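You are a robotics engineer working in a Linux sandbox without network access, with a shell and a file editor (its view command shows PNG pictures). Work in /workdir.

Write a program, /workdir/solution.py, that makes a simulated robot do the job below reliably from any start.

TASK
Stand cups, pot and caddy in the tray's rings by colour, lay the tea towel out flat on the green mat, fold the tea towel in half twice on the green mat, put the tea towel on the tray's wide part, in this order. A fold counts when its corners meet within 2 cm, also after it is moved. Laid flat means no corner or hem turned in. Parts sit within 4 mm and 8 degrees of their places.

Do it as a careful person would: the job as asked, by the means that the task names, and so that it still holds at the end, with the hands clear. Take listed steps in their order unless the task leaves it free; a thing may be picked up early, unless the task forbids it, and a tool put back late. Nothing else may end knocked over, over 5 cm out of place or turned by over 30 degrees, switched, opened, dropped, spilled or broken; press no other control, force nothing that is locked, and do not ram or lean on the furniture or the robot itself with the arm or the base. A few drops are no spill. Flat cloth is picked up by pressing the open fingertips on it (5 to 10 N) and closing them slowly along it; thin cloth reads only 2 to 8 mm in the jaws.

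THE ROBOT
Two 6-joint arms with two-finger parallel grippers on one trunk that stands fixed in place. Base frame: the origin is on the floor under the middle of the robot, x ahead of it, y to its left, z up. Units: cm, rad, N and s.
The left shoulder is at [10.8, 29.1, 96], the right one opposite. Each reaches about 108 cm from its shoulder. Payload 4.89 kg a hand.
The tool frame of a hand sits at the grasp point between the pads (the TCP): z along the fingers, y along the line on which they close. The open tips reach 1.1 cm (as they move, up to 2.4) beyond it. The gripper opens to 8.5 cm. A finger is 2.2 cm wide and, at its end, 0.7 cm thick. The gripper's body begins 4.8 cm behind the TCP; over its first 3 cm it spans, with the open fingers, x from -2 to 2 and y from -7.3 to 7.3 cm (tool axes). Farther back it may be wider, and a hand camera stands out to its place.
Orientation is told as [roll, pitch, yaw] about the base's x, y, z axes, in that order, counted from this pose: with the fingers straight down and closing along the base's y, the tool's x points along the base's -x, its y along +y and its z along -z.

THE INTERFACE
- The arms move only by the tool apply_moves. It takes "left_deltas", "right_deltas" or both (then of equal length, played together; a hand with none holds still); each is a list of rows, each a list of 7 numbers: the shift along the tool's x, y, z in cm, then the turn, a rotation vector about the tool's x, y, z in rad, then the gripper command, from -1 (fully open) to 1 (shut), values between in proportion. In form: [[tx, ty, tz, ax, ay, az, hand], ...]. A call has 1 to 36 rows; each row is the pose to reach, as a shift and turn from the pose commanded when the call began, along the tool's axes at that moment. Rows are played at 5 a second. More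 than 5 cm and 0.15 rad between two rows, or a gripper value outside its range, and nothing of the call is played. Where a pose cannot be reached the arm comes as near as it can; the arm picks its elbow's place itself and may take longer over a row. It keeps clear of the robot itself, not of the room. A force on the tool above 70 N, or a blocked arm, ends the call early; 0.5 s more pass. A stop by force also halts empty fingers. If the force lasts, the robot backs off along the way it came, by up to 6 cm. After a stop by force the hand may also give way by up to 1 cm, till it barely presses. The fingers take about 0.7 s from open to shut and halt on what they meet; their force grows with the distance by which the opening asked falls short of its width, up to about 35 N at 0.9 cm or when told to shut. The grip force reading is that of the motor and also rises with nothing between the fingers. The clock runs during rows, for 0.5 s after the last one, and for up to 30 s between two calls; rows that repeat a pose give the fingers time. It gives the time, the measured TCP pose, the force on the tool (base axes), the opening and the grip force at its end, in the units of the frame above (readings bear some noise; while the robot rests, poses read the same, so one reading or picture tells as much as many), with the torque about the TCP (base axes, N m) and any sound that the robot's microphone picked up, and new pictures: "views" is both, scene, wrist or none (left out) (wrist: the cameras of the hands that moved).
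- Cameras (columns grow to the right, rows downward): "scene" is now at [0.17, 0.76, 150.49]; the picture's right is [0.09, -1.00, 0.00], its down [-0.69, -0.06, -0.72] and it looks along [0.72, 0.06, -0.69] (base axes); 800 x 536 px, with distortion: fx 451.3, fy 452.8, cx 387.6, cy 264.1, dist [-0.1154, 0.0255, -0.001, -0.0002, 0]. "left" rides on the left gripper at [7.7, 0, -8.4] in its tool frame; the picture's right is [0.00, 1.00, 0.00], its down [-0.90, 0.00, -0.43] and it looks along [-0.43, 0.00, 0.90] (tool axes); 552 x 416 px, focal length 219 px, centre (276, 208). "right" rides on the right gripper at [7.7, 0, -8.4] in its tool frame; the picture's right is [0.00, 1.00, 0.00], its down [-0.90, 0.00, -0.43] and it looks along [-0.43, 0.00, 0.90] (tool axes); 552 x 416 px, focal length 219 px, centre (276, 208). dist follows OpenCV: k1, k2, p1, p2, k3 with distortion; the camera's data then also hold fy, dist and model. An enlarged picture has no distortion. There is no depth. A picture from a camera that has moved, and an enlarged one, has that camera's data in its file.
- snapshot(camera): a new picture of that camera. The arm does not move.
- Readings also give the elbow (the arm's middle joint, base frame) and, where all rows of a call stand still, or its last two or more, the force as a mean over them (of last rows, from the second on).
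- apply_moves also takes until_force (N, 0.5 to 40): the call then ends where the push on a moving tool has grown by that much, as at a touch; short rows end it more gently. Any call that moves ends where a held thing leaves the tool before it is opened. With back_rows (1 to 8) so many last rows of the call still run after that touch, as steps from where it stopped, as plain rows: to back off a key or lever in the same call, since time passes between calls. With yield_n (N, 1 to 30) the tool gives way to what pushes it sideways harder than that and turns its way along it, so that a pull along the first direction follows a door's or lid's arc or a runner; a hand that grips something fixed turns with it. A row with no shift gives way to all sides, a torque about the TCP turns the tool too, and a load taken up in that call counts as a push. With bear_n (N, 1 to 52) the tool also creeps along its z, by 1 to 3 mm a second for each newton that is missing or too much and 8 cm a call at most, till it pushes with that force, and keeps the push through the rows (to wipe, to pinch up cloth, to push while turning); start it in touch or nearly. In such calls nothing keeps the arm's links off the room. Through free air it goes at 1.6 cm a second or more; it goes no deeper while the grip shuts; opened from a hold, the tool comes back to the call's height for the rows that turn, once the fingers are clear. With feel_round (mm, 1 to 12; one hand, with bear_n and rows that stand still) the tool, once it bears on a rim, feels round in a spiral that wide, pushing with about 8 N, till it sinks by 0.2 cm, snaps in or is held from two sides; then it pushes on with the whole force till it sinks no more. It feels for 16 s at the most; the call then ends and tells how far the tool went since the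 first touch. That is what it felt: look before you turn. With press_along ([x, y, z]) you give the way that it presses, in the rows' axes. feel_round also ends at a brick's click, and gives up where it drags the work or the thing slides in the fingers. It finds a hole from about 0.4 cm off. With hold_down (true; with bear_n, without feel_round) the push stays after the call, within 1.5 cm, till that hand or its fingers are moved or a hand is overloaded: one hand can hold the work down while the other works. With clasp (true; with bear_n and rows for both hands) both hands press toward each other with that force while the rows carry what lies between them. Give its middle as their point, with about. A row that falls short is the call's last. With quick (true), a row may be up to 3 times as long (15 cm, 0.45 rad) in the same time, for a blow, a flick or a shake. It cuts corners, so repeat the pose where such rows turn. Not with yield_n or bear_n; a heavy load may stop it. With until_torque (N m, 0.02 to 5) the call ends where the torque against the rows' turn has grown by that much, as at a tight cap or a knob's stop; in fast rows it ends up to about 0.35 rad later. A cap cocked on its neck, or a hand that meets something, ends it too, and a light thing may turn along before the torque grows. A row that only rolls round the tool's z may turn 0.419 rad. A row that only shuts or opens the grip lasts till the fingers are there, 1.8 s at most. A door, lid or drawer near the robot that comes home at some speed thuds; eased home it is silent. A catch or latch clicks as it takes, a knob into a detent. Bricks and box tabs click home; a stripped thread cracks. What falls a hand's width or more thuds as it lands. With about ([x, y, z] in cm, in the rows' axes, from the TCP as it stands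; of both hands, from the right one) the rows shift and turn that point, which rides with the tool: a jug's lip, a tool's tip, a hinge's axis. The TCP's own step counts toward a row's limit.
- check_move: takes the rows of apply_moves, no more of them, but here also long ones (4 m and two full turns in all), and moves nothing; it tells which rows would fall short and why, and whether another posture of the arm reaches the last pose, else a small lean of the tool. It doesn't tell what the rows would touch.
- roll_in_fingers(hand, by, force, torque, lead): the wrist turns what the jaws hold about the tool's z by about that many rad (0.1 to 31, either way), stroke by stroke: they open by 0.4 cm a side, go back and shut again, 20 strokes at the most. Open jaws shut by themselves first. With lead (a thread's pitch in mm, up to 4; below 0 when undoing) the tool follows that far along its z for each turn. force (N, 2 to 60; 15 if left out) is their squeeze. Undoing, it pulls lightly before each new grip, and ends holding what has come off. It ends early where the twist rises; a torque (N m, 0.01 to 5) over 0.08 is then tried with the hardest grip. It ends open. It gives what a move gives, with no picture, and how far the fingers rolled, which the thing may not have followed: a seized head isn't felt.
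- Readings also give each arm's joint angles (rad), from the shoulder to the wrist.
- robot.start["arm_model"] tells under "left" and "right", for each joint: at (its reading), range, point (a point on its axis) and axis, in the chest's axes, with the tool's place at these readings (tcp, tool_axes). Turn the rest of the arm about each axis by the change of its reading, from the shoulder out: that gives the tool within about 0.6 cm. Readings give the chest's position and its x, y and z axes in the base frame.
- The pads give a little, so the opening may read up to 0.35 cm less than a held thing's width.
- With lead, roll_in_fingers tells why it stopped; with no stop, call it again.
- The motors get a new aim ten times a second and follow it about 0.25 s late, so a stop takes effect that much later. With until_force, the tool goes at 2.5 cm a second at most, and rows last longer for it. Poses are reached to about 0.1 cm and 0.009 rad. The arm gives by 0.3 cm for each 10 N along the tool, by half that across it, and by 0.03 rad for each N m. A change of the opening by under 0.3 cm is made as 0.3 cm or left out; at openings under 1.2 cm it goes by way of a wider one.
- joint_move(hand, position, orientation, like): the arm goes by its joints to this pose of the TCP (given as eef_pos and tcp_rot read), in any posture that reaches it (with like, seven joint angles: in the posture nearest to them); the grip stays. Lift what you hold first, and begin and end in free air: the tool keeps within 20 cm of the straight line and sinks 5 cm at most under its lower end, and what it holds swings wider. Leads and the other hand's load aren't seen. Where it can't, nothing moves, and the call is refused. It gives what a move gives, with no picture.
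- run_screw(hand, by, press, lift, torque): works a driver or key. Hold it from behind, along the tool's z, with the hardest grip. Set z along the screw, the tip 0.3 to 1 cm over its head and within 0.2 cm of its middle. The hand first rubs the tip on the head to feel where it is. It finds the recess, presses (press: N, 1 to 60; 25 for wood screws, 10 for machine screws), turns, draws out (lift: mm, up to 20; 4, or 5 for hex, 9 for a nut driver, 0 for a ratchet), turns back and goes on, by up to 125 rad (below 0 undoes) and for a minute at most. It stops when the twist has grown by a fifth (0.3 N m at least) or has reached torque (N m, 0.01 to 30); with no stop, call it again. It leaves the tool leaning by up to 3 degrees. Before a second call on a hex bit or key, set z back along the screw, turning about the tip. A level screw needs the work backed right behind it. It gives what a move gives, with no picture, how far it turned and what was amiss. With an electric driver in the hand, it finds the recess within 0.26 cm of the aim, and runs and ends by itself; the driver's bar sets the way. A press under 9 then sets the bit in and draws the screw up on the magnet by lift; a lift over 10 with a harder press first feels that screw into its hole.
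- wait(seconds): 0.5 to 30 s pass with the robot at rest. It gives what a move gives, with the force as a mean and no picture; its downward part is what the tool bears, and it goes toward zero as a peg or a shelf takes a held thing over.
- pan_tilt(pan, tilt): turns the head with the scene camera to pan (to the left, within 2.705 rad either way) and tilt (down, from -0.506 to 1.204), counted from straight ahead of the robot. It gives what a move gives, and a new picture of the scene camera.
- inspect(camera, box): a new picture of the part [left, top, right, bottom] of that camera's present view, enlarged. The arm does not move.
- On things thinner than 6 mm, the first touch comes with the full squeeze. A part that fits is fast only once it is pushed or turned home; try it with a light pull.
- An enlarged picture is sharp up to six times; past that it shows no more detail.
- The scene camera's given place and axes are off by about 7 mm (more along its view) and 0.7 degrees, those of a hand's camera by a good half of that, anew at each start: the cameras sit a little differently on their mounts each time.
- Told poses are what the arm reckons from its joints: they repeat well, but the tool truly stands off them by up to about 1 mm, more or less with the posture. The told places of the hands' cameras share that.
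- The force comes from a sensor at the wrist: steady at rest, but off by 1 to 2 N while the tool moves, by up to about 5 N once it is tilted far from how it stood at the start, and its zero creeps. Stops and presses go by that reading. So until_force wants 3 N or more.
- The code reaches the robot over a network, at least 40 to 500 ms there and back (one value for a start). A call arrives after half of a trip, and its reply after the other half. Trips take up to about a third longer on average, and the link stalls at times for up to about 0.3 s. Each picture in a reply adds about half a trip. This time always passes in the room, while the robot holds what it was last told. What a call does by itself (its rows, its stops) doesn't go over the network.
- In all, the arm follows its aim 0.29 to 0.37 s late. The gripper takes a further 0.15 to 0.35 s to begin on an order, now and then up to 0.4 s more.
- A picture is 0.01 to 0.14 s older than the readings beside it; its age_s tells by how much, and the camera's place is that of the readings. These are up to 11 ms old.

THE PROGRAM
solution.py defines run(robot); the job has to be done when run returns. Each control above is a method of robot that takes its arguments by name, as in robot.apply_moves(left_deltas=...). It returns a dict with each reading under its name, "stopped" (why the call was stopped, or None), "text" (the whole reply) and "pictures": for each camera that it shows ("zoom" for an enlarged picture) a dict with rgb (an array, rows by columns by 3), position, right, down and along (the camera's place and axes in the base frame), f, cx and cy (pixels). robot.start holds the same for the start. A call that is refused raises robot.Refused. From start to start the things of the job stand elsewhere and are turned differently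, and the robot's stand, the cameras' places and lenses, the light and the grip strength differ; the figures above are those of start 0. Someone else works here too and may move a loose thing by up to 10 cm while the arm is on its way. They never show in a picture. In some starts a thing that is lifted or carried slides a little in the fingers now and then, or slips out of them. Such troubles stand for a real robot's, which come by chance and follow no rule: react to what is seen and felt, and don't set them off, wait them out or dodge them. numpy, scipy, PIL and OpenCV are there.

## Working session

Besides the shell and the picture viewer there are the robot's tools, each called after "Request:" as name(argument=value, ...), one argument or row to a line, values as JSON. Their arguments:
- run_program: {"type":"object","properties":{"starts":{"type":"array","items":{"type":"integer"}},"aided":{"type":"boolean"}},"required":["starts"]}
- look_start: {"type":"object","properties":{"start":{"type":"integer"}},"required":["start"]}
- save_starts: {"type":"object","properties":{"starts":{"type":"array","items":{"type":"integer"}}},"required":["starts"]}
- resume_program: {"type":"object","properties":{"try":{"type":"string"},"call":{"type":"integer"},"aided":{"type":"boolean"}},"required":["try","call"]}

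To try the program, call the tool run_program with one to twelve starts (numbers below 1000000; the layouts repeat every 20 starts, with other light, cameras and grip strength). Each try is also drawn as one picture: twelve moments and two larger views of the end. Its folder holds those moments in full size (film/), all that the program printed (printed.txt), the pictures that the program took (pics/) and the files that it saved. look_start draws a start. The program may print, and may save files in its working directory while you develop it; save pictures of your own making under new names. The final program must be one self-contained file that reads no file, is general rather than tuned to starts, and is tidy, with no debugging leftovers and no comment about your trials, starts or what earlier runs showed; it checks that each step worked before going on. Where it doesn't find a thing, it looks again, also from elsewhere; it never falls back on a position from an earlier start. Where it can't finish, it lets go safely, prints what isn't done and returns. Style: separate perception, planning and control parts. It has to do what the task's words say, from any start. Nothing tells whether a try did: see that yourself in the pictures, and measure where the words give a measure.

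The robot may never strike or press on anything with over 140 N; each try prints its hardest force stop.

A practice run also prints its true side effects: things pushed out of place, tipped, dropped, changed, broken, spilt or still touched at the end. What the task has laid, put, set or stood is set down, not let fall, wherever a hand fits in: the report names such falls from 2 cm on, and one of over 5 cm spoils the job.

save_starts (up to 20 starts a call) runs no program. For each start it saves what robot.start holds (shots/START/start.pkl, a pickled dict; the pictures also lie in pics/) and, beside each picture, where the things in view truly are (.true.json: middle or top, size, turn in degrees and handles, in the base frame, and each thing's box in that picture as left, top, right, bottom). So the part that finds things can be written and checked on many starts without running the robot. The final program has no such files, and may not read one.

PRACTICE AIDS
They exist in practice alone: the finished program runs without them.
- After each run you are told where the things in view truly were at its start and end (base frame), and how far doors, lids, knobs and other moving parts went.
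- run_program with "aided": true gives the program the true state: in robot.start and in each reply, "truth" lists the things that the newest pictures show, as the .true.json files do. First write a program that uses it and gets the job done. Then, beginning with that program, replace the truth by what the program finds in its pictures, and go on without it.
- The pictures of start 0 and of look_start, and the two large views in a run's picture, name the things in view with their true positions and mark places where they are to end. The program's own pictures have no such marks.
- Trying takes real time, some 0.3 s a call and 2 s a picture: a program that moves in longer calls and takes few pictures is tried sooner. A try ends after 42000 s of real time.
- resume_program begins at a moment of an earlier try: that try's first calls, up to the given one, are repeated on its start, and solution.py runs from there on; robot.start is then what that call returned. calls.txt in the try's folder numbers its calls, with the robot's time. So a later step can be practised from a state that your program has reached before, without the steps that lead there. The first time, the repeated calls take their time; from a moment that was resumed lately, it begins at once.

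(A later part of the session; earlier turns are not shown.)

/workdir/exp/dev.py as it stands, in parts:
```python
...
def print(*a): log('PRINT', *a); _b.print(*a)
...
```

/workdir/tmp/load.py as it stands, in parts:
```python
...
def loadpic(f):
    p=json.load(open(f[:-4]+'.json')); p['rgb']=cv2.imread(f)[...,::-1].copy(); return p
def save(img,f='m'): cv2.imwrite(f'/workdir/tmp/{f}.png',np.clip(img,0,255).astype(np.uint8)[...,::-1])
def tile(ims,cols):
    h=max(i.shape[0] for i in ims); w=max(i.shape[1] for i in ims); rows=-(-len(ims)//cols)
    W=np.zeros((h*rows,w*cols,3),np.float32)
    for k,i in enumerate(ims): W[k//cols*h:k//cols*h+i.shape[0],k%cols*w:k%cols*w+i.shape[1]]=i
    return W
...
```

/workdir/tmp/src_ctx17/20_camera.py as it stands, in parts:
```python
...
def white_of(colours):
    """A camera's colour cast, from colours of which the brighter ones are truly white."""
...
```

Request:
run_program(
  starts=[84,85,86,87,88,89,90,91,92,93,94,98],
  aided=true,
)

```text
start 84: the program ran to its end; ended at 30 s after 19 calls; force stops 0; side effects: none; picture: runs/043_start84/film.png
truly, at the start (base frame, cm): tea tray middle [97.4, 35.9, 73.0], turned 99.0 degrees; small tea cup middle [72.5, 15.6, 74.6], turned -98.0 degrees; small tea cup middle [93.8, 13.4, 74.6], turned -34.0 degrees; sugar pot middle [64.0, 17.7, 74.8], turned -11.0 degrees; tea caddy middle [82.2, 13.4, 74.8], turned -108.0 degrees; tea towel middle [71.1, 36.2, 73.9], its own corners [[69.7, 48.0, 72.1], [64.6, 40.0, 72.1], [78.0, 22.4, 72.1], [80.3, 28.3, 72.1]], 22% lying open; green mat top [89.0, -15.2, 72.0], turned -90.0 degrees; tray's wide part top [96.8, 39.6, 72.6], turned 99.0 degrees
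truly, at the end (base frame, cm): tea tray middle [97.4, 35.9, 73.0], turned 99.0 degrees; small tea cup middle [72.5, 15.6, 74.6], turned -98.0 degrees; small tea cup middle [93.8, 13.4, 74.6], turned -34.0 degrees; sugar pot middle [64.0, 17.7, 74.8], turned -11.0 degrees; tea caddy middle [82.2, 13.4, 74.8], turned -108.0 degrees; tea towel middle [71.1, 36.2, 73.9], its own corners [[69.7, 48.0, 72.1], [64.6, 40.0, 72.1], [78.0, 22.4, 72.1], [80.3, 28.3, 72.1]], 22% lying open; green mat top [89.0, -15.2, 72.0], turned -90.0 degrees; tray's wide part top [96.8, 39.6, 72.6], turned 99.0 degrees; folded yellow t-shirt middle [73.8, -61.4, 75.1], turned 1.0 degrees; folded yellow t-shirt middle [73.5, -61.6, 73.0], turned -1.0 degrees; microfibre cloth middle [70.1, 82.9, 74.3], its own corners [[52.4, 98.7, 74.3], [54.5, 66.4, 74.3], [86.8, 67.8, 74.4], [84.7, 100.0, 74.3]], 100% lying open
Looking again: the green mat was not found.
Looking again: the green mat was not found.
Looking again: the green mat was not found.
Looking again: the green mat was not found.
Stopped: the table and the mat could not be measured. Not done: stand cups, pot and caddy in their rings; spread the towel, fold it twice and put it on the tray; make sure that cups, pot and caddy still stand in their rings.

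start 85: the program ran to its end; ended at 573 s after 236 calls; force stops 0; side effects: none; picture: runs/043_start85/film.png
truly, at the start (base frame, cm): tea tray middle [93.1, 31.4, 73.0], turned 7.0 degrees; small tea cup middle [68.8, 10.7, 74.6], turned -85.0 degrees; small tea cup middle [93.3, 9.1, 74.6], turned 125.0 degrees; sugar pot middle [60.5, 11.1, 74.8], turned -106.0 degrees; tea caddy middle [81.0, 10.6, 74.8], turned -25.0 degrees; tea towel middle [65.9, 31.1, 74.0], its own corners [[63.3, 43.2, 72.3], [59.9, 34.6, 72.1], [74.6, 19.4, 72.1], [74.7, 24.1, 72.1]], 20% lying open; green mat top [84.0, -20.2, 72.0], turned -90.0 degrees; tray's wide part top [96.8, 31.8, 72.6], turned 7.0 degrees
truly, at the end (base frame, cm): tea tray middle [93.1, 31.4, 73.0], turned 7.0 degrees; small tea cup middle [84.3, 20.0, 75.2], turned -84.0 degrees; small tea cup middle [83.4, 26.8, 75.2], turned 126.0 degrees; sugar pot middle [82.7, 33.5, 75.4], turned -105.0 degrees; tea caddy middle [81.8, 40.3, 75.4], turned -25.0 degrees; tea towel middle [97.2, 31.5, 72.9], its own corners [[105.0, 21.7, 73.3], [104.9, 21.6, 72.9], [104.9, 21.8, 72.7], [104.3, 21.7, 73.8]], 26% lying open; green mat top [84.0, -20.2, 72.0], turned -90.0 degrees; tray's wide part top [96.8, 31.8, 72.6], turned 7.0 degrees; microfibre cloth middle [65.1, 77.9, 74.3], its own corners [[47.4, 93.7, 74.3], [49.5, 61.4, 74.3], [81.8, 62.8, 74.4], [79.7, 95.0, 74.3]], 100% lying open; folded yellow t-shirt middle [68.8, -66.4, 75.1], turned 1.0 degrees; folded yellow t-shirt middle [68.5, -66.6, 73.0], turned -1.0 degrees
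truly, parts that move: window handle turns from 0 (shut) to 90 (open) degrees: 0 at the start, 0 to 0 on the way, 0 at the end
Looking again: the towel is not between the fingers.
Done.

start 86: the program ran to its end; ended at 813 s after 305 calls; force stops 0; side effects: none; picture: runs/043_start86/film.png
truly, at the start (base frame, cm): tea tray middle [92.4, 31.1, 73.0], turned 1.0 degrees; small tea cup middle [70.0, 8.7, 74.6], turned -1.0 degrees; small tea cup middle [93.9, 9.4, 74.6], turned 107.0 degrees; sugar pot middle [60.5, 14.8, 74.8], turned -98.0 degrees; tea caddy middle [82.8, 8.3, 74.8], turned 103.0 degrees; tea towel middle [63.6, 31.8, 74.1], its own corners [[62.6, 43.2, 72.1], [58.3, 35.9, 72.1], [71.6, 18.7, 72.1], [59.8, 24.8, 74.5]], 20% lying open; green mat top [84.0, -20.2, 72.0], turned -90.0 degrees; tray's wide part top [96.1, 31.2, 72.6], turned 1.0 degrees
truly, at the end (base frame, cm): tea tray middle [92.4, 31.1, 73.0], turned 1.0 degrees; small tea cup middle [82.3, 20.7, 75.2], turned -1.0 degrees; small tea cup middle [82.3, 27.5, 75.2], turned 108.0 degrees; sugar pot middle [82.1, 34.3, 75.4], turned -99.0 degrees; tea caddy middle [82.1, 41.1, 75.4], turned 103.0 degrees; tea towel middle [96.4, 31.1, 72.9], its own corners [[103.2, 20.5, 72.8], [102.6, 20.5, 73.3], [103.5, 20.5, 73.2], [103.3, 20.6, 73.0]], 25% lying open; green mat top [84.0, -20.2, 72.0], turned -90.0 degrees; tray's wide part top [96.1, 31.2, 72.6], turned 1.0 degrees; microfibre cloth middle [65.1, 77.9, 74.3], its own corners [[47.4, 93.7, 74.3], [49.5, 61.4, 74.3], [81.8, 62.8, 74.4], [79.7, 95.0, 74.3]], 100% lying open; folded yellow t-shirt middle [68.8, -66.4, 75.1], turned 1.0 degrees; folded yellow t-shirt middle [68.5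, -66.6, 73.0], turned -1.0 degrees
truly, parts that move: window handle turns from 0 (shut) to 90 (open) degrees: 0 at the start, 0 to 0 on the way, 0 at the end
Done.

start 87: the program ran to its end; ended at 711 s after 241 calls; force stops 0; side effects: none; picture: runs/043_start87/film.png
truly, at the start (base frame, cm): tea tray middle [95.1, 30.9, 73.0], turned 3.0 degrees; small tea cup middle [71.5, 10.8, 74.6], turned -109.0 degrees; small tea cup middle [87.7, 10.7, 74.6], turned -105.0 degrees; sugar pot middle [62.3, 9.0, 74.8], turned -134.0 degrees; tea caddy middle [80.0, 8.0, 74.8], turned -83.0 degrees; tea towel middle [69.0, 34.4, 74.1], its own corners [[70.3, 47.2, 72.1], [64.3, 40.7, 72.1], [72.5, 20.5, 72.1], [73.5, 25.8, 72.1]], 21% lying open; green mat top [84.0, -20.2, 72.0], turned -90.0 degrees; tray's wide part top [98.8, 31.1, 72.6], turned 3.0 degrees
truly, at the end (base frame, cm): tea tray middle [95.1, 30.9, 73.0], turned 3.0 degrees; small tea cup middle [85.6, 20.1, 75.2], turned -109.0 degrees; small tea cup middle [85.2, 26.9, 75.2], turned -132.0 degrees; sugar pot middle [84.8, 33.7, 75.4], turned -133.0 degrees; tea caddy middle [84.4, 40.5, 75.4], turned -83.0 degrees; tea towel middle [98.3, 30.4, 73.0], its own corners [[105.8, 20.3, 73.4], [104.8, 19.9, 73.2], [105.3, 19.8, 72.7], [104.5, 19.8, 73.5]], 26% lying open; green mat top [84.0, -20.2, 72.0], turned -90.0 degrees; tray's wide part top [98.8, 31.1, 72.6], turned 3.0 degrees; microfibre cloth middle [65.1, 77.9, 74.3], its own corners [[47.4, 93.7, 74.3], [49.5, 61.4, 74.3], [81.8, 62.8, 74.4], [79.7, 95.0, 74.3]], 100% lying open; folded yellow t-shirt middle [68.8, -66.4, 75.1], turned 1.0 degrees; folded yellow t-shirt middle [68.5, -66.6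, 73.0], turned -1.0 degrees
truly, parts that move: window handle turns from 0 (shut) to 90 (open) degrees: 0 at the start, 0 to 0 on the way, 0 at the end
Done.

start 88: the program ran to its end; ended at 749 s after 301 calls; force stops 0; side effects: none; picture: runs/043_start88/film.png
truly, at the start (base frame, cm): tea tray middle [95.0, 36.5, 73.0], turned -2.0 degrees; small tea cup middle [70.3, 14.6, 74.6], turned -85.0 degrees; small tea cup middle [91.6, 15.4, 74.6], turned -61.0 degrees; sugar pot middle [62.1, 15.7, 74.8], turned -108.0 degrees; tea caddy middle [78.6, 16.0, 74.8], turned -102.0 degrees; tea towel middle [66.1, 34.8, 73.9], its own corners [[65.0, 47.8, 72.1], [60.9, 38.8, 72.1], [73.4, 20.2, 72.1], [62.1, 32.3, 73.1]], 21% lying open; green mat top [84.0, -15.2, 72.0], turned -90.0 degrees; tray's wide part top [98.8, 36.4, 72.6], turned -2.0 degrees
truly, at the end (base frame, cm): tea tray middle [95.0, 36.5, 73.0], turned -2.0 degrees; small tea cup middle [84.8, 33.5, 75.2], turned -68.0 degrees; small tea cup middle [84.4, 26.7, 75.2], turned -61.0 degrees; sugar pot middle [85.0, 40.2, 75.4], turned -108.0 degrees; tea caddy middle [85.3, 47.1, 75.4], turned -103.0 degrees; tea towel middle [99.0, 35.6, 73.0], its own corners [[105.3, 24.6, 72.7], [103.4, 25.8, 73.3], [105.5, 24.9, 72.9], [104.9, 24.6, 72.8]], 26% lying open; green mat top [84.0, -15.2, 72.0], turned -90.0 degrees; tray's wide part top [98.8, 36.3, 72.6], turned -2.0 degrees; folded yellow t-shirt middle [68.8, -61.4, 75.1], turned 1.0 degrees; folded yellow t-shirt middle [68.5, -61.6, 73.0], turned -1.0 degrees; microfibre cloth middle [65.1, 82.9, 74.3], its own corners [[47.4, 98.7, 74.3], [49.5, 66.4, 74.3], [81.8, 67.8, 74.4], [79.7, 100.0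, 74.3]], 100% lying open
truly, parts that move: window handle turns from 0 (shut) to 90 (open) degrees: 0 at the start, 0 to 0 on the way, 0 at the end
Done.

start 89: the program crashed; ended at 3044 s after 1203 calls; force stops 0; side effects: tea towel is still touched; picture: runs/043_start89/film.png
truly, at the start (base frame, cm): tea tray middle [94.0, 41.1, 73.0], turned 3.0 degrees; small tea cup middle [68.6, 22.0, 74.6], turned -72.0 degrees; small tea cup middle [93.5, 18.1, 74.6], turned -96.0 degrees; sugar pot middle [60.3, 10.0, 74.8], turned -10.0 degrees; tea caddy middle [83.6, 20.4, 74.8], turned -89.0 degrees; tea towel middle [69.6, 41.0, 73.9], its own corners [[70.2, 53.2, 72.3], [64.8, 45.5, 72.1], [73.7, 26.6, 72.1], [63.7, 36.0, 72.8]], 18% lying open; green mat top [84.0, -10.2, 72.0], turned -90.0 degrees; tray's wide part top [97.7, 41.3, 72.6], turned 3.0 degrees
truly, at the end (base frame, cm): tea tray middle [94.1, 40.8, 73.0], turned 2.0 degrees; small tea cup middle [84.2, 30.3, 75.2], turned -73.0 degrees; small tea cup middle [84.0, 37.2, 75.2], turned -117.0 degrees; sugar pot middle [84.0, 44.0, 75.4], turned -11.0 degrees; tea caddy middle [83.8, 50.6, 75.4], turned -89.0 degrees; tea towel middle [65.8, -10.2, 71.8], its own corners [[80.6, -31.7, 72.2], [51.9, -30.6, 70.9], [54.0, 11.3, 68.2], [79.7, 11.4, 72.1]], 91% lying open; green mat top [84.0, -10.2, 72.0], turned -90.0 degrees; tray's wide part top [97.9, 40.9, 72.6], turned 2.0 degrees; folded yellow t-shirt middle [68.8, -56.4, 75.1], turned 1.0 degrees; folded yellow t-shirt middle [68.5, -56.6, 73.0], turned -1.0 degrees; shirt basket middle [91.7, -56.7, 74.7], turned -90.0 degrees; yellow t-shirt middle [92.2, -57.8, 75.8], its own corners (two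 of the hem, then the upper outer ends) [[90.0, -60.8, 72.5], [91.0, -55.0, 72.5], [89.0, -48.4, 72.5], [96.6, -62.8, 72.5]], the middle of its top edge [92.7, -54.3, 78.4], 17% lying open
truly, parts that move: window handle turns from 0 (shut) to 90 (open) degrees: 0 at the start, 0 to 0 on the way, 0 at the end
Looking again: the cup is no longer where it was.
DEV-EXC RuntimeError: dev time cap

start 90: the program ran to its end; ended at 856 s after 339 calls; force stops 0; side effects: none; picture: runs/043_start90/film.png
truly, at the start (base frame, cm): tea tray middle [90.9, 41.0, 73.0], turned -1.0 degrees; small tea cup middle [68.2, 19.9, 74.6], turned 127.0 degrees; small tea cup middle [91.5, 19.6, 74.6], turned -125.0 degrees; sugar pot middle [58.5, 18.9, 74.8], turned 42.0 degrees; tea caddy middle [81.9, 18.2, 74.8], turned -30.0 degrees; tea towel middle [63.6, 41.1, 74.0], its own corners [[62.1, 53.9, 72.1], [58.8, 45.1, 72.1], [70.5, 28.8, 72.1], [58.1, 37.0, 73.8]], 22% lying open; green mat top [84.0, -10.2, 72.0], turned -90.0 degrees; tray's wide part top [94.6, 41.0, 72.6], turned -1.0 degrees
truly, at the end (base frame, cm): tea tray middle [90.9, 41.0, 73.0], turned -1.0 degrees; small tea cup middle [80.6, 31.0, 75.2], turned 127.0 degrees; small tea cup middle [80.7, 37.7, 75.2], turned -126.0 degrees; sugar pot middle [80.8, 44.5, 75.4], turned 43.0 degrees; tea caddy middle [80.8, 51.4, 75.4], turned -29.0 degrees; tea towel middle [94.8, 40.9, 73.0], its own corners [[101.3, 30.0, 73.2], [101.5, 30.1, 73.5], [100.9, 30.1, 73.5], [101.2, 30.1, 72.7]], 26% lying open; green mat top [84.0, -10.2, 72.0], turned -90.0 degrees; tray's wide part top [94.6, 41.0, 72.6], turned -1.0 degrees; folded yellow t-shirt middle [68.8, -56.4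, 75.1], turned 1.0 degrees; folded yellow t-shirt middle [68.5, -56.6, 73.0], turned -1.0 degrees; microfibre cloth middle [65.1, 87.9, 74.3], its own corners [[47.4, 103.7, 74.3], [49.5, 71.4, 74.3], [81.8, 72.8, 74.4], [79.7, 105.0, 74.3]], 100% lying open
Done.

start 91: the program crashed; ended at 2313 s after 863 calls; force stops 0; side effects: tea towel is still touched; picture: runs/043_start91/film.png
truly, at the start (base frame, cm): tea tray middle [92.0, 37.3, 73.0], turned 4.0 degrees; small tea cup middle [66.8, 13.4, 74.6], turned -167.0 degrees; small tea cup middle [84.0, 16.7, 74.6], turned -153.0 degrees; sugar pot middle [54.8, 21.5, 74.8], turned -93.0 degrees; tea caddy middle [74.4, 13.0, 74.8], turned -94.0 degrees; tea towel middle [62.6, 38.7, 74.2], its own corners [[66.4, 49.4, 72.1], [59.5, 45.0, 72.1], [64.0, 23.4, 73.6], [61.5, 36.6, 77.8]], 19% lying open; green mat top [79.0, -15.2, 72.0], turned -90.0 degrees; tray's wide part top [95.7, 37.5, 72.6], turned 4.0 degrees; teapot lid middle [87.9, 75.3, 86.9], turned 110.0 degrees; microfibre cloth middle [60.1, 82.9, 74.3], its own corners [[42.4, 98.7, 74.3], [44.5, 66.4, 74.3], [76.8, 67.8, 74.4], [74.7, 100.0, 74.3]], 100% lying open
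truly, at the end (base frame, cm): tea tray middle [92.0, 37.3, 73.0], turned 4.0 degrees; small tea cup middle [82.4, 26.4, 75.2], turned -166.0 degrees; small tea cup middle [82.0, 33.3, 75.2], turned -153.0 degrees; sugar pot middle [81.6, 40.0, 75.4], turned -93.0 degrees; tea caddy middle [81.3, 46.7, 75.4], turned -95.0 degrees; tea towel middle [93.6, -15.0, 90.9], its own corners [[93.7, -36.9, 98.7], [92.1, -35.9, 79.5], [92.1, 7.0, 78.2], [93.7, 6.4, 98.2]], 9% lying open; green mat top [79.0, -15.2, 72.0], turned -90.0 degrees; tray's wide part top [95.7, 37.5, 72.6], turned 4.0 degrees; yellow t-shirt middle [87.2, -62.8, 75.8], its own corners (two of the hem, then the upper outer ends) [[85.0, -65.8, 72.5], [86.0, -60.0, 72.5], [84.0, -53.4, 72.5], [91.6, -67.8, 72.5]], the middle of its top edge [87.7, -59.3, 78.4], 17% lying open; shirt basket middle [86.7, -61.7, 74.7], turned -90.0 degrees; window handle middle [112.9, -9.4, 137.7], turned to 0.0 degrees (shut 0.0, open 90.0)
truly, parts that move: window handle turns from 0 (shut) to 90 (open) degrees: 0 at the start, 0 to 0 on the way, 0 at the end
DEV-EXC RuntimeError: dev time cap

start 92: the program ran to its end; ended at 541 s after 214 calls; force stops 0; side effects: none; picture: runs/043_start92/film.png
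truly, at the start (base frame, cm): tea tray middle [92.1, 35.1, 73.0], turned -174.0 degrees; small tea cup middle [71.8, 16.8, 74.6], turned -85.0 degrees; small tea cup middle [93.1, 14.6, 74.6], turned 79.0 degrees; sugar pot middle [61.6, 15.9, 74.8], turned -38.0 degrees; tea caddy middle [79.7, 14.8, 74.8], turned -91.0 degrees; tea towel middle [64.2, 35.3, 74.0], its own corners [[63.6, 48.1, 72.2], [58.5, 40.0, 72.1], [68.4, 21.0, 72.1], [63.8, 31.2, 76.1]], 19% lying open; green mat top [84.0, -15.2, 72.0], turned -90.0 degrees; tray's wide part top [88.4, 34.7, 72.6], turned -174.0 degrees
truly, at the end (base frame, cm): tea tray middle [92.1, 35.1, 73.0], turned -174.0 degrees; small tea cup middle [101.8, 39.7, 75.2], turned -85.0 degrees; small tea cup middle [101.0, 46.3, 75.2], turned 77.0 degrees; sugar pot middle [102.4, 32.9, 75.4], turned -38.0 degrees; tea caddy middle [103.1, 25.9, 75.4], turned -90.0 degrees; tea towel middle [87.7, 34.4, 73.0], its own corners [[95.8, 24.7, 73.2], [94.9, 24.3, 72.9], [95.6, 24.2, 72.7], [94.6, 24.3, 73.6]], 26% lying open; green mat top [84.0, -15.2, 72.0], turned -90.0 degrees; tray's wide part top [88.4, 34.7, 72.6], turned -174.0 degrees; folded yellow t-shirt middle [68.8, -61.4, 75.1], turned 1.0 degrees; folded yellow t-shirt middle [68.5, -61.6, 73.0], turned -1.0 degrees; microfibre cloth middle [65.1, 82.9, 74.3], its own corners [[47.4, 98.7, 74.3], [49.5, 66.4, 74.3], [81.8, 67.8, 74.4], [79.7, 100.0, 74.3]], 100% lying open
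truly, parts that move: window handle turns from 0 (shut) to 90 (open) degrees: 0 at the start, 0 to 0 on the way, 0 at the end
Done.

start 93: the program ran to its end; ended at 1825 s after 558 calls; force stops 0; side effects: none; picture: runs/043_start93/film.png
truly, at the start (base frame, cm): tea tray middle [92.2, 35.3, 73.0], turned -3.0 degrees; small tea cup middle [68.4, 17.4, 74.6], turned -155.0 degrees; small tea cup middle [87.7, 14.7, 74.6], turned -93.0 degrees; sugar pot middle [58.3, 22.1, 74.8], turned -144.0 degrees; tea caddy middle [77.4, 15.3, 74.8], turned -88.0 degrees; tea towel middle [67.8, 36.7, 73.8], its own corners [[66.5, 49.4, 72.2], [62.0, 41.7, 72.1], [73.2, 22.4, 72.1], [63.9, 30.4, 74.0]], 19% lying open; green mat top [84.0, -15.2, 72.0], turned -90.0 degrees; tray's wide part top [95.9, 35.1, 72.6], turned -3.0 degrees; microfibre cloth middle [65.1, 82.9, 74.3], its own corners [[47.4, 98.7, 74.3], [49.5, 66.4, 74.3], [81.8, 67.8, 74.4], [79.7, 100.0, 74.3]], 100% lying open; teapot lid middle [92.9, 75.3, 86.9], turned 110.0 degrees
truly, at the end (base frame, cm): tea tray middle [92.2, 35.3, 73.0], turned -3.0 degrees; small tea cup middle [81.5, 25.6, 75.2], turned -155.0 degrees; small tea cup middle [81.8, 32.4, 75.2], turned -92.0 degrees; sugar pot middle [58.3, 22.1, 74.8], turned -144.0 degrees; tea caddy middle [77.4, 15.3, 74.8], turned -88.0 degrees; tea towel middle [67.8, 36.7, 73.8], its own corners [[66.5, 49.4, 72.2], [62.0, 41.7, 72.1], [73.2, 22.4, 72.1], [63.9, 30.4, 74.0]], 19% lying open; green mat top [84.0, -15.2, 72.0], turned -90.0 degrees; tray's wide part top [95.9, 35.1, 72.6], turned -3.0 degrees; folded yellow t-shirt middle [68.8, -61.4, 75.1], turned 1.0 degrees; folded yellow t-shirt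 middle [68.5, -61.6, 73.0], turned -1.0 degrees; microfibre cloth middle [65.1, 82.9, 74.3], its own corners [[47.4, 98.7, 74.3], [49.5, 66.4, 74.3], [81.8, 67.8, 74.4], [79.7, 100.0, 74.3]], 100% lying open
Looking again: no pot was found within reach.
Looking again: no pot was found within reach.
Looking again: [106. -56.  76.] is out of reach.
Looking again: no pot was found within reach.
Looking again: no pot was found within reach.
Looking again: [ 80. -58.  75.] is out of reach.
Looking again: no pot was found within reach.
Looking again: no pot was found within reach.
Looking again: [103. -54.  77.] is out of reach.
Looking again: no pot was found within reach.
Looking again: no pot was found within reach.
Looking again: [107. -57.  76.] is out of reach.
Looking again: no pot was found within reach.
Looking again: no pot was found within reach.
Looking again: [106. -56.  75.] is out of reach.
Looking again: no pot was found within reach.
Stopped: not all of the cups, pot and caddy could be stood in their rings. Not done: stand cups, pot and caddy in their rings; spread the towel, fold it twice and put it on the tray; make sure that cups, pot and caddy still stand in their rings.

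start 94: the program ran to its end; ended at 181 s after 91 calls; force stops 0; side effects: none; picture: runs/043_start94/film.png
truly, at the start (base frame, cm): tea tray middle [97.4, 33.9, 73.0], turned -172.0 degrees; small tea cup middle [70.0, 8.6, 74.6], turned -100.0 degrees; small tea cup middle [100.8, 8.0, 74.6], turned -52.0 degrees; sugar pot middle [60.7, 8.7, 74.8], turned -104.0 degrees; tea caddy middle [83.4, 12.1, 74.8], turned -80.0 degrees; tea towel middle [64.4, 33.1, 74.2], its own corners [[65.9, 44.4, 72.1], [59.7, 38.7, 72.1], [69.9, 19.7, 72.2], [67.9, 27.8, 73.5]], 20% lying open; green mat top [84.0, -20.2, 72.0], turned -90.0 degrees; tray's wide part top [93.7, 33.4, 72.6], turned -172.0 degrees
truly, at the end (base frame, cm): tea tray middle [97.4, 33.9, 73.0], turned -172.0 degrees; small tea cup middle [70.0, 8.6, 74.6], turned -100.0 degrees; small tea cup middle [100.8, 8.0, 74.6], turned -52.0 degrees; sugar pot middle [60.7, 8.7, 74.8], turned -104.0 degrees; tea caddy middle [83.4, 12.1, 74.8], turned -80.0 degrees; tea towel middle [64.4, 33.1, 74.2], its own corners [[65.9, 44.4, 72.1], [59.7, 38.7, 72.1], [69.9, 19.7, 72.2], [67.9, 27.8, 73.5]], 20% lying open; green mat top [84.0, -20.2, 72.0], turned -90.0 degrees; tray's wide part top [93.7, 33.4, 72.6], turned -172.0 degrees; microfibre cloth middle [65.1, 77.9, 74.3], its own corners [[47.4, 93.7, 74.3], [49.5, 61.4, 74.3], [81.8, 62.8, 74.4], [79.7, 95.0, 74.3]], 100% lying open; folded yellow t-shirt middle [68.8, -66.4, 75.1], turned 1.0 degrees; folded yellow t-shirt middle [68.5, -66.6, 73.0], turned -1.0 degrees
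Looking again: the right camera does not show the mat's edges clearly.
Looking again: the right camera does not show the mat's edges clearly.
Looking again: the right camera does not show the mat's edges clearly.
Looking again: the right camera does not show the mat's edges clearly.
Stopped: the table and the mat could not be measured. Not done: stand cups, pot and caddy in their rings; spread the towel, fold it twice and put it on the tray; make sure that cups, pot and caddy still stand in their rings.

start 98: the program ran to its end; ended at 674 s after 251 calls; force stops 0; side effects: none; picture: runs/043_start98/film.png
truly, at the start (base frame, cm): tea tray middle [95.4, 30.6, 73.0], turned 1.0 degrees; small tea cup middle [72.0, 12.6, 74.6], turned -98.0 degrees; small tea cup middle [87.4, 10.6, 74.6], turned 123.0 degrees; sugar pot middle [61.2, 9.8, 74.8], turned 152.0 degrees; tea caddy middle [79.2, 11.2, 74.8], turned -92.0 degrees; tea towel middle [65.8, 32.4, 74.0], its own corners [[61.7, 44.5, 72.1], [60.0, 34.9, 72.1], [75.4, 20.4, 72.1], [62.5, 26.0, 72.1]], 19% lying open; green mat top [84.0, -20.2, 72.0], turned -90.0 degrees; tray's wide part top [99.2, 30.7, 72.6], turned 1.0 degrees
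truly, at the end (base frame, cm): tea tray middle [95.4, 30.6, 73.0], turned 1.0 degrees; small tea cup middle [85.4, 20.2, 75.3], turned -98.0 degrees; small tea cup middle [85.3, 27.1, 75.2], turned 114.0 degrees; sugar pot middle [85.2, 33.9, 75.4], turned 152.0 degrees; tea caddy middle [85.3, 40.7, 75.4], turned -91.0 degrees; tea towel middle [99.5, 30.3, 73.0], its own corners [[106.1, 19.6, 73.5], [106.7, 19.7, 72.7], [106.6, 20.2, 72.9], [106.4, 20.1, 73.4]], 25% lying open; green mat top [84.0, -20.2, 72.0], turned -90.0 degrees; tray's wide part top [99.2, 30.7, 72.6], turned 1.0 degrees; microfibre cloth middle [65.1, 77.9, 74.3], its own corners [[47.4, 93.7, 74.3], [49.5, 61.4, 74.3], [81.8, 62.8, 74.4], [79.7, 95.0, 74.3]], 100% lying open; folded yellow t-shirt middle [68.8, -66.4, 75.1], turned 1.0 degrees; folded yellow t-shirt middle [68.5, -66.6, 73.0], turned -1.0 degrees
truly, parts that move: window handle turns from 0 (shut) to 90 (open) degrees: 0 at the start, 0 to 0 on the way, 0 at the end
Looking again: the towel is not between the fingers.
Done.
```

```bash
cd /workdir; cat src/20_camera.py src/22_mat.py; ls runs/043_start84/pics runs/043_start94/pics | tr '\n' ' '
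```

```text
# ======================================================================================
# Perception: cameras
# ======================================================================================

FULLY_OPEN = 8.5


class View:
    """One picture with its camera's pose and lens; for a hand camera, the jaws' opening too."""

    def __init__(self, picture, mount=np.zeros(6), white=np.ones(3), opening=None):
        told_axes = np.array([picture["right"], picture["down"], picture["along"]], float).T
        self.axes = told_axes @ turn(mount[3:])
        self.position = np.array(picture["position"], float) + told_axes @ mount[:3]
        self.focal = np.array([picture["f"], picture.get("fy", picture["f"])], float)
        self.centre = np.array([picture["cx"], picture["cy"]], float) - 0.5
        self.distortion = np.array(picture.get("dist", np.zeros(5)), float)
        self.raw, self.white, self.opening = picture["rgb"], white, opening

    def rgb(self):
        """The picture without the camera's colour cast."""
        return np.float32(self.raw / self.white)

    def project(self, points):
        """Pixels of the points, and whether each is in the picture and clear of the hand."""
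        local = (np.asarray(points, float) - self.position) @ self.axes
        flat = local[..., :2] / np.maximum(local[..., 2:], 1e-3)
        x, y = flat[..., 0], flat[..., 1]
        seen = (local[..., 2] > 0) & (x * x + y * y < 2.5)
        if self.opening is not None:
            seen &= ~self.behind_hand(x, y)
        if self.distortion.any():
            k1, k2, p1, p2, k3 = self.distortion
            r2 = np.minimum(x * x + y * y, 2.5)
            radial = 1 + r2 * (k1 + r2 * (k2 + r2 * k3))
            flat = np.stack([x * radial + 2 * p1 * x * y + p2 * (r2 + 2 * x * x),
                             y * radial + p1 * (r2 + 2 * y * y) + 2 * p2 * x * y], axis=-1)
        pixels = flat * self.focal + self.centre
        seen &= ((pixels >= 0) & (pixels <= np.array(self.raw.shape[1::-1]) - 1)).all(axis=-1)
        return pixels, seen

    def behind_hand(self, x, y):
        """Whether the hand that carries this camera hides these directions of view."""
        gap = 0.087 * self.opening / 2 - 0.05
        outer = gap + 0.2 + 1.2 * np.maximum(y - 0.12, 0) + 2.0 * np.maximum(y - 0.3, 0)
        return (y > 0.68) | ((y > 0.12) & (np.abs(x) > gap) & (np.abs(x) < outer))

    def sample(self, image, points):
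        """Values of an image of this view at the points, and which of them are seen."""
        pixels, seen = self.project(points)
        listed = np.float32(pixels).reshape(-1, 2)
        padded = np.resize(listed, (-(-len(listed) // 1024), 1024, 2))
        values = cv2.remap(image, padded, None, cv2.INTER_LINEAR)
        values = values.reshape(-1, *image.shape[2:])[:len(listed)]
        return values.reshape(seen.shape + image.shape[2:]), seen


class TopView:
    """A rectangular piece of a level plane as if seen from straight above."""

    def __init__(self, view, low, high, z, cell):
        self.low, self.cell = np.asarray(low, float), cell
        shape = np.ceil((np.asarray(high) - self.low) / cell).astype(int)
        self.grid = self.place(np.moveaxis(np.indices(shape), 0, -1))
        self.rgb, self.seen = view.sample(view.rgb, at_height(self.grid, z))

    def place(self, index):
        return self.low + np.asarray(index) * self.cell

    def lookup(self, image, points):
        """Values of an image on this grid at the nearest cells; zero beyond its border."""
        index = np.rint((np.asarray(points)[..., :2] - self.low) / self.cell).astype(int)
        inside = ((index >= 0) & (index < image.shape[:2])).all(axis=-1)
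        index = index * inside[..., None]
        return image[index[..., 0], index[..., 1]] * inside


def chroma(rgb):
    """Log ratios green to red and blue to green: colour apart from brightness."""
    logs = np.log(np.maximum(rgb, 0) + 6.0)
    return logs[..., 1] - logs[..., 0], logs[..., 2] - logs[..., 1]


def is_green(rgb):
    over_red, blue_over = chroma(rgb)
    return (over_red > 0.1) & (blue_over < 0.02)


def is_blue(rgb):
    over_red, blue_over = chroma(rgb)
    return (blue_over > 0.2) & (over_red > 0.1)


def is_red(rgb):
    over_red, blue_over = chroma(rgb)
    return (over_red < -0.55) & (blue_over > -0.45)


def is_white(rgb):
    over_red, blue_over = chroma(rgb)
    return (np.abs(over_red + 0.03) < 0.13) & (np.abs(blue_over + 0.02) < 0.15)


def is_wood(rgb):
    over_red, blue_over = chroma(rgb)
    return (np.abs(over_red + 0.2) < 0.17) & (np.abs(blue_over + 0.42) < 0.28)


def is_brownish(rgb):
    return chroma(rgb)[1] < -0.1


def white_of(colours):
    """A camera's colour cast, from colours of which the brighter ones are truly white."""
    colours = np.float32(colours).reshape(-1, 3)
    unclipped = colours[colours.max(axis=1) < 245]
    colours = unclipped if len(unclipped) > 20 else colours
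    bright = colours[colours.min(axis=1) >= np.percentile(colours.min(axis=1), 85)]
    return np.median(bright / np.maximum(bright.mean(axis=1, keepdims=True), 1), axis=0)


def disc(radius):
    size = 2 * int(round(radius)) + 1
    return cv2.getStructuringElement(cv2.MORPH_ELLIPSE, (size, size))


def opened(mask, radius):
    return cv2.morphologyEx(np.uint8(mask), cv2.MORPH_OPEN, disc(radius)) > 0


def closed(mask, radius):
    return cv2.morphologyEx(np.uint8(mask), cv2.MORPH_CLOSE, disc(radius)) > 0


def heaviest_patch(mask, weight=None):
    """The connected part of a mask with the most cells, or with the most weight."""
    labels, count = ndimage.label(mask)
    if count == 0:
        return mask
    sums = np.bincount(labels.ravel(), (mask if weight is None else weight & mask).ravel())
    return (labels == np.argmax(sums)) & mask


# ======================================================================================
# Perception: the mat, which also serves to calibrate the hand cameras
# ======================================================================================

WORKSPACE = (np.array([30.0, -75.0]), np.array([125.0, 75.0]))
MAT_SIZE = np.array([54.0, 52.0])


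def guess_table_height(first, second):
    """The height at which two views agree best about where the green mat lies."""
    def agreement(z):
        tops = [TopView(view, *WORKSPACE, z, 1.0) for view in (first, second)]
        both = tops[0].seen & tops[1].seen
        a, b = (is_green(top.rgb) & both for top in tops)
        return (a & b).sum() / ((a | b).sum() + 100)

    heights = np.arange(55.0, 92.0, 0.5)
    scores = [agreement(z) for z in heights]
    return float(heights[np.argmax(scores)]) if max(scores) > 0.5 else None


def find_mat(view, z):
    """The mat's outline, or None. `along` is the side that runs to the robot's left."""
    top = TopView(view, *WORKSPACE, z, 0.4)
    patch = heaviest_patch(opened(closed(is_green(top.rgb) & top.seen, 1), 10))
    if patch.sum() * top.cell ** 2 < 1200:
        return None
    rough = Rectangle.around(top.grid[opened(patch, 25) if opened(patch, 25).any() else patch])
    along = max((rough.along, left_of(rough.along)), key=lambda axis: abs(axis[1]))
    axes = np.array([along, left_of(along)]) * np.sign(along[1])
    local = top.grid[patch] @ axes.T
    ends = []
    for axis in (0, 1):
        lanes = np.rint(local[:, 1 - axis]).astype(int)
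        labels, names = lanes - lanes.min() + 1, np.unique(lanes - lanes.min() + 1)
        ends.append([np.median(extreme(local[:, axis], labels, names))
                     for extreme in (ndimage.minimum, ndimage.maximum)])
    ends = np.array(ends)
    return Rectangle(ends.mean(axis=1) @ axes, axes[0], *(ends[:, 1] - ends[:, 0] + top.cell))


def mat_border(mat, step=0.7):
    """Points along the mat's four sides, with their outward normals and side numbers."""
    points, normals, sides = [], [], []
    corners = mat.corners()
    for side, (start, end) in enumerate(zip(corners, np.roll(corners, -1, axis=0))):
        shares = np.arange(2.0, distance(start, end) - 2.0, step) / distance(start, end)
        points += list(start + shares[:, None] * (end - start))
        normals += [-left_of(unit(end - start))] * len(shares)
        sides += [side] * len(shares)
    return np.array(points), np.array(normals), np.array(sides)


def table_white(views, mat, z):
    """A camera's colour cast, from the white table top round the mat."""
    points, normals, _ = mat_border(mat)
    beside = at_height([points + offset * normals for offset in (1.5, 2.2, 3.0, 4.0)], z)
    samples = [view.sample(view.raw, beside) for view in views]
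    colours = np.float32(np.concatenate([values[seen] for values, seen in samples]))
    bright = colours.min(axis=1) > 0.6 * np.percentile(np.append(colours.min(axis=1), 115), 90)
    colours = colours[bright & (colours.max(axis=1) < 245)]
    if len(colours) < 30:
        return white_of(views[0].raw)
    return np.median(colours / colours.mean(axis=1, keepdims=True), axis=0)


def table_edge_x(views, mat, z):
    """Where the bright table top ends before the mat, or None; from views from above the table."""
    offsets, ends = np.arange(0.8, 10.0, 0.05), []
    lanes = np.array([mat.point(along, 1) for along in np.linspace(-0.9, 0.9, 30)])
    lines = lanes[:, None] - offsets[:, None] * AHEAD
    for view in views:
        colours, seen = view.sample(view.rgb, at_height(lines, z))
        darker = (colours[..., 2] < 0.8 * colours[:, :1, 2]) | ~seen
        for line, end, shown in zip(lines, np.argmax(darker, axis=1), seen):
            if end > 0 and shown[end] and view.position[0] > line[end, 0]:
                ends.append(line[end, 0])
    return float(np.median(ends)) if len(ends) > 10 else None


def mat_edge_pixels(view, mat, z, reach):
    """Pixels where a view shows the step from mat to table, with their side numbers."""
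    points, normals, sides = mat_border(mat)
    offsets = np.arange(-reach - 0.6, reach + 0.6, 0.05)
    lines = points[:, None] + offsets[:, None] * normals[:, None]
    colours, seen = view.sample(view.rgb, at_height(lines, z))
    rise = ndimage.gaussian_filter1d(colours[..., 0], 2.0, axis=1, order=1)
    peak = np.argmax(rise[:, 12:-12], axis=1) + 12
    rows = np.arange(len(points))
    inner, outer = colours[rows, peak - 12], colours[rows, peak + 12]
    good = (seen.all(axis=1) & is_green(inner) & ~is_green(outer)
            & (outer[:, 0] > 1.4 * inner[:, 0]))
    near_peak = np.abs(np.arange(len(offsets)) - peak[:, None]) <= 8
    weights = np.maximum(rise - 0.3 * rise[rows, peak, None], 0) * near_peak + 1e-9
    found = points + normals * (weights @ offsets / weights.sum(axis=1))[:, None]
    return view.project(at_height(found[good], z))[0], sides[good]


def calibrate_mount(pictures, white, opening, mat, z):
    """How a camera truly sits, from its pictures of the mat's edges.

    Returns its shift and turn, the mat's outline (refined if there are several pictures), and
    the typical misfit in pixels. How far blur shifts the edges is fitted along with them.
    """
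    doubt = 2.0 if len(pictures) > 1 else 1e-3
    spread = np.array([0.5] * 3 + [0.008] * 3 + [0.2, doubt, doubt, 0.02 * doubt])

    def outline_after(change):
        return Rectangle(mat.centre + change[7:9], heading(angle_of(mat.along) + change[9]),
                         *MAT_SIZE)

    def misfits(change, edges):
        corners, parts = at_height(outline_after(change).corners(), z), []
        for picture, (pixels, sides) in zip(pictures, edges):
            view = View(picture, change[:6])
            lines = np.cross(corners - view.position, np.roll(corners, -1, 0) - view.position)
            lines = lines @ view.axes
            lines /= np.linalg.norm(lines[:, :2], axis=1, keepdims=True)
            parts.append((at_height(pixels - view.centre, view.focal[0]) * lines[sides]).sum(axis=1))
        return np.concatenate(parts) - change[6]

    change = np.zeros(len(spread))
    for reach, scale in ((4.0, 2.0), (1.5, 0.7), (0.5, 0.3)):
        edges = [mat_edge_pixels(View(picture, change[:6], white, opening), outline_after(change),
                                 z, reach) for picture in pictures]
        change = optimize.least_squares(lambda c: np.r_[misfits(c, edges), 0.3 * c / spread],
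                                        change, loss="soft_l1", f_scale=scale, x_scale=spread).x
    rest = np.abs(misfits(change, edges))
    return change[:6], outline_after(change), np.median(rest) if len(rest) > 80 else math.inf
runs/043_start84/pics: 000_left.json 000_left.png 000_right.json 000_right.png 000_scene.json 000_scene.png 002_right.json 002_right.png 005_scene.json 005_scene.png 007_right.json 007_right.png 010_scene.json 010_scene.png 011_scene.json 011_scene.png 013_right.json 013_right.png 016_scene.json 016_scene.png 017_scene.json 017_scene.png 019_right.json 019_right.png 022_scene.json 022_scene.png 023_scene.json 023_scene.png  runs/043_start94/pics: 000_left.json 000_left.png 000_right.json 000_right.png 000_scene.json 000_scene.png 002_right.json 002_right.png 005_scene.json 005_scene.png 014_right.json 014_right.png 015_left.json 015_left.png 017_right.json 017_right.png 018_left.json 018_left.png 021_right.json 021_right.png 022_left.json 022_left.png 024_right.json 024_right.png 025_left.json 025_left.png 028_zoom.json 028_zoom.png 030_right.json 030_right.png 033_scene.json 033_scene.png 034_scene.json 034_scene.png 042_right.json 042_right.png 043_left.json 043_left.png 045_right.json 045_right.png 046_left.json 046_left.png 049_right.json 049_right.png 050_left.json 050_left.png 052_right.json 052_right.png 053_left.json 053_left.png 056_zoom.json 056_zoom.png 058_right.json 058_right.png 061_scene.json 061_scene.png 062_scene.json 062_scene.png 070_right.json 070_right.png 071_left.json 071_left.png 073_right.json 073_right.png 074_left.json 074_left.png 077_right.json 077_right.png 078_left.json 078_left.png 080_right.json 080_right.png 081_left.json 081_left.png 084_zoom.json 084_zoom.png 086_right.json 086_right.png 088_scene.json 088_scene.png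 089_scene.json 089_scene.png 097_right.json 097_right.png 098_left.json 098_left.png 100_right.json 100_right.png 101_left.json 101_left.png 103_right.json 103_right.png 104_left.json 104_left.png 107_right.json 107_right.png 108_left.json 108_left.png 110_zoom.json 110_zoom.png 
```

```bash
cd /workdir; cat tmp/load.py; cat tmp/t70.py | head -40; grep -n ">" runs/043_start94/log.txt | cut -c1-200 | head
```

```text
import glob,pickle,json,time,sys,os
for f in sorted(glob.glob('/workdir/src/*.py')): exec(compile(open(f).read(),f,'exec'))
def thing(truth, name): return [t for t in truth if t['name'] == name]
def data(s): return pickle.load(open(f'/workdir/runs/006_start{s}/data.pkl','rb'))
def loadpic(f):
    p=json.load(open(f[:-4]+'.json')); p['rgb']=cv2.imread(f)[...,::-1].copy(); return p
def save(img,f='m'): cv2.imwrite(f'/workdir/tmp/{f}.png',np.clip(img,0,255).astype(np.uint8)[...,::-1])
def tile(ims,cols):
    h=max(i.shape[0] for i in ims); w=max(i.shape[1] for i in ims); rows=-(-len(ims)//cols)
    W=np.zeros((h*rows,w*cols,3),np.float32)
    for k,i in enumerate(ims): W[k//cols*h:k//cols*h+i.shape[0],k%cols*w:k%cols*w+i.shape[1]]=i
    return W
SS=(0,3,5,7,9,12,14,16)
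np.set_printoptions(precision=2,suppress=True,linewidth=160)
exec(open('/workdir/tmp/load.py').read())
def replay_calib(folder):
    fs=sorted(glob.glob(folder+'/pics/*.png')); 
    lg=open(folder+'/log.txt').read()
    import re
    z=float(re.search(r'touch_table ([\d.]+)',lg).group(1))
    names=[os.path.basename(f)[:-4] for f in fs]
    iz=[i for i,n in enumerate(names) if 'zoom' in n][0]
    cal=fs[iz-8:iz]; pics={'right':[loadpic(f) for f in cal if 'right' in f],'left':[loadpic(f) for f in cal if 'left' in f],'scene':[loadpic(fs[iz])]}
    sc=loadpic([f for f in fs[:iz] if 'scene' in f][-1]); mat=find_mat(View(sc,white=white_of(loadpic(fs[2])['rgb'])),z)
    W={};M={}
    for cam,shots in pics.items():
        op=FULLY_OPEN if cam in HANDS else None
        W[cam]=table_white([View(s,opening=op) for s in shots],mat,z)
        M[cam],mat,mf=calibrate_mount(shots,W[cam],op,mat,z)
    return Table(z,mat),W,M,fs[iz+1:]
def mk(f,W,M,op=8.5):
    cam='left' if 'left' in f else 'scene'
    return View(loadpic(f),M[cam],W[cam],op if cam=='left' else None)
if __name__=='__main__' and len(sys.argv)>1:
    ims=[]
    for fo in sys.argv[1:]:
        table,W,M,rest=replay_calib('/workdir/runs/'+fo); print(W)
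        views=[mk(f,W,M) for f in rest[:3]]
        for v in views:
            t=TopView(v,*table.tray_side,table.z+1.2,0.2); ims.append((t.rgb*t.seen[...,None])[::-1,::-1])
        for v in views:
            t=TopView(v,*table.tray_side,table.z+1.2,0.2); ims.append((np.repeat((is_wood(t.rgb)&t.seen)[...,None],3,2)*255.)[::-1,::-1])
    save(tile(ims,3))
10:   > touch_table 72.09201493810187
25:   > calibrate_mount (array([0., 0., 0., 0., 0., 0.]), array([101.4, -37.6]), inf)
36:   > touch_table 72.09753927179186
51:   > calibrate_mount (array([ 0.,  0.,  0., -0.,  0.,  0.]), array([100.7, -36.4]), inf)
62:   > touch_table 72.10201609210353
77:   > calibrate_mount (array([0., 0., 0., 0., 0., 0.]), array([101.2, -35.8]), inf)
88:   > touch_table 72.11752539693963
103:   > calibrate_mount (array([0., 0., 0., 0., 0., 0.]), array([100.9, -38. ]), inf)
```

```bash
cd /workdir; python3 - <<'EOF'
exec(open('/workdir/tmp/load.py').read())
ims=[]
for s in (84,94):
    for n in ('000_scene','005_scene','000_right','002_right'):
        p=loadpic(f'runs/043_start{s}/pics/{n}.png'); ims.append(cv2.resize(p['rgb'],(440,310))); print(s,n,white_of(p['rgb']))
save(tile(ims,4))
EOF
```

```text
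84 000_scene [1.01 1.   0.98]
84 005_scene [1.02 1.   0.98]
84 000_right [0.95 1.07 0.98]
84 002_right [1.02 1.   0.98]
94 000_scene [1.02 1.   0.93]
94 005_scene [1.02 1.   0.93]
94 000_right [1.06 1.   0.94]
94 002_right [1.06 1.   0.94]
```

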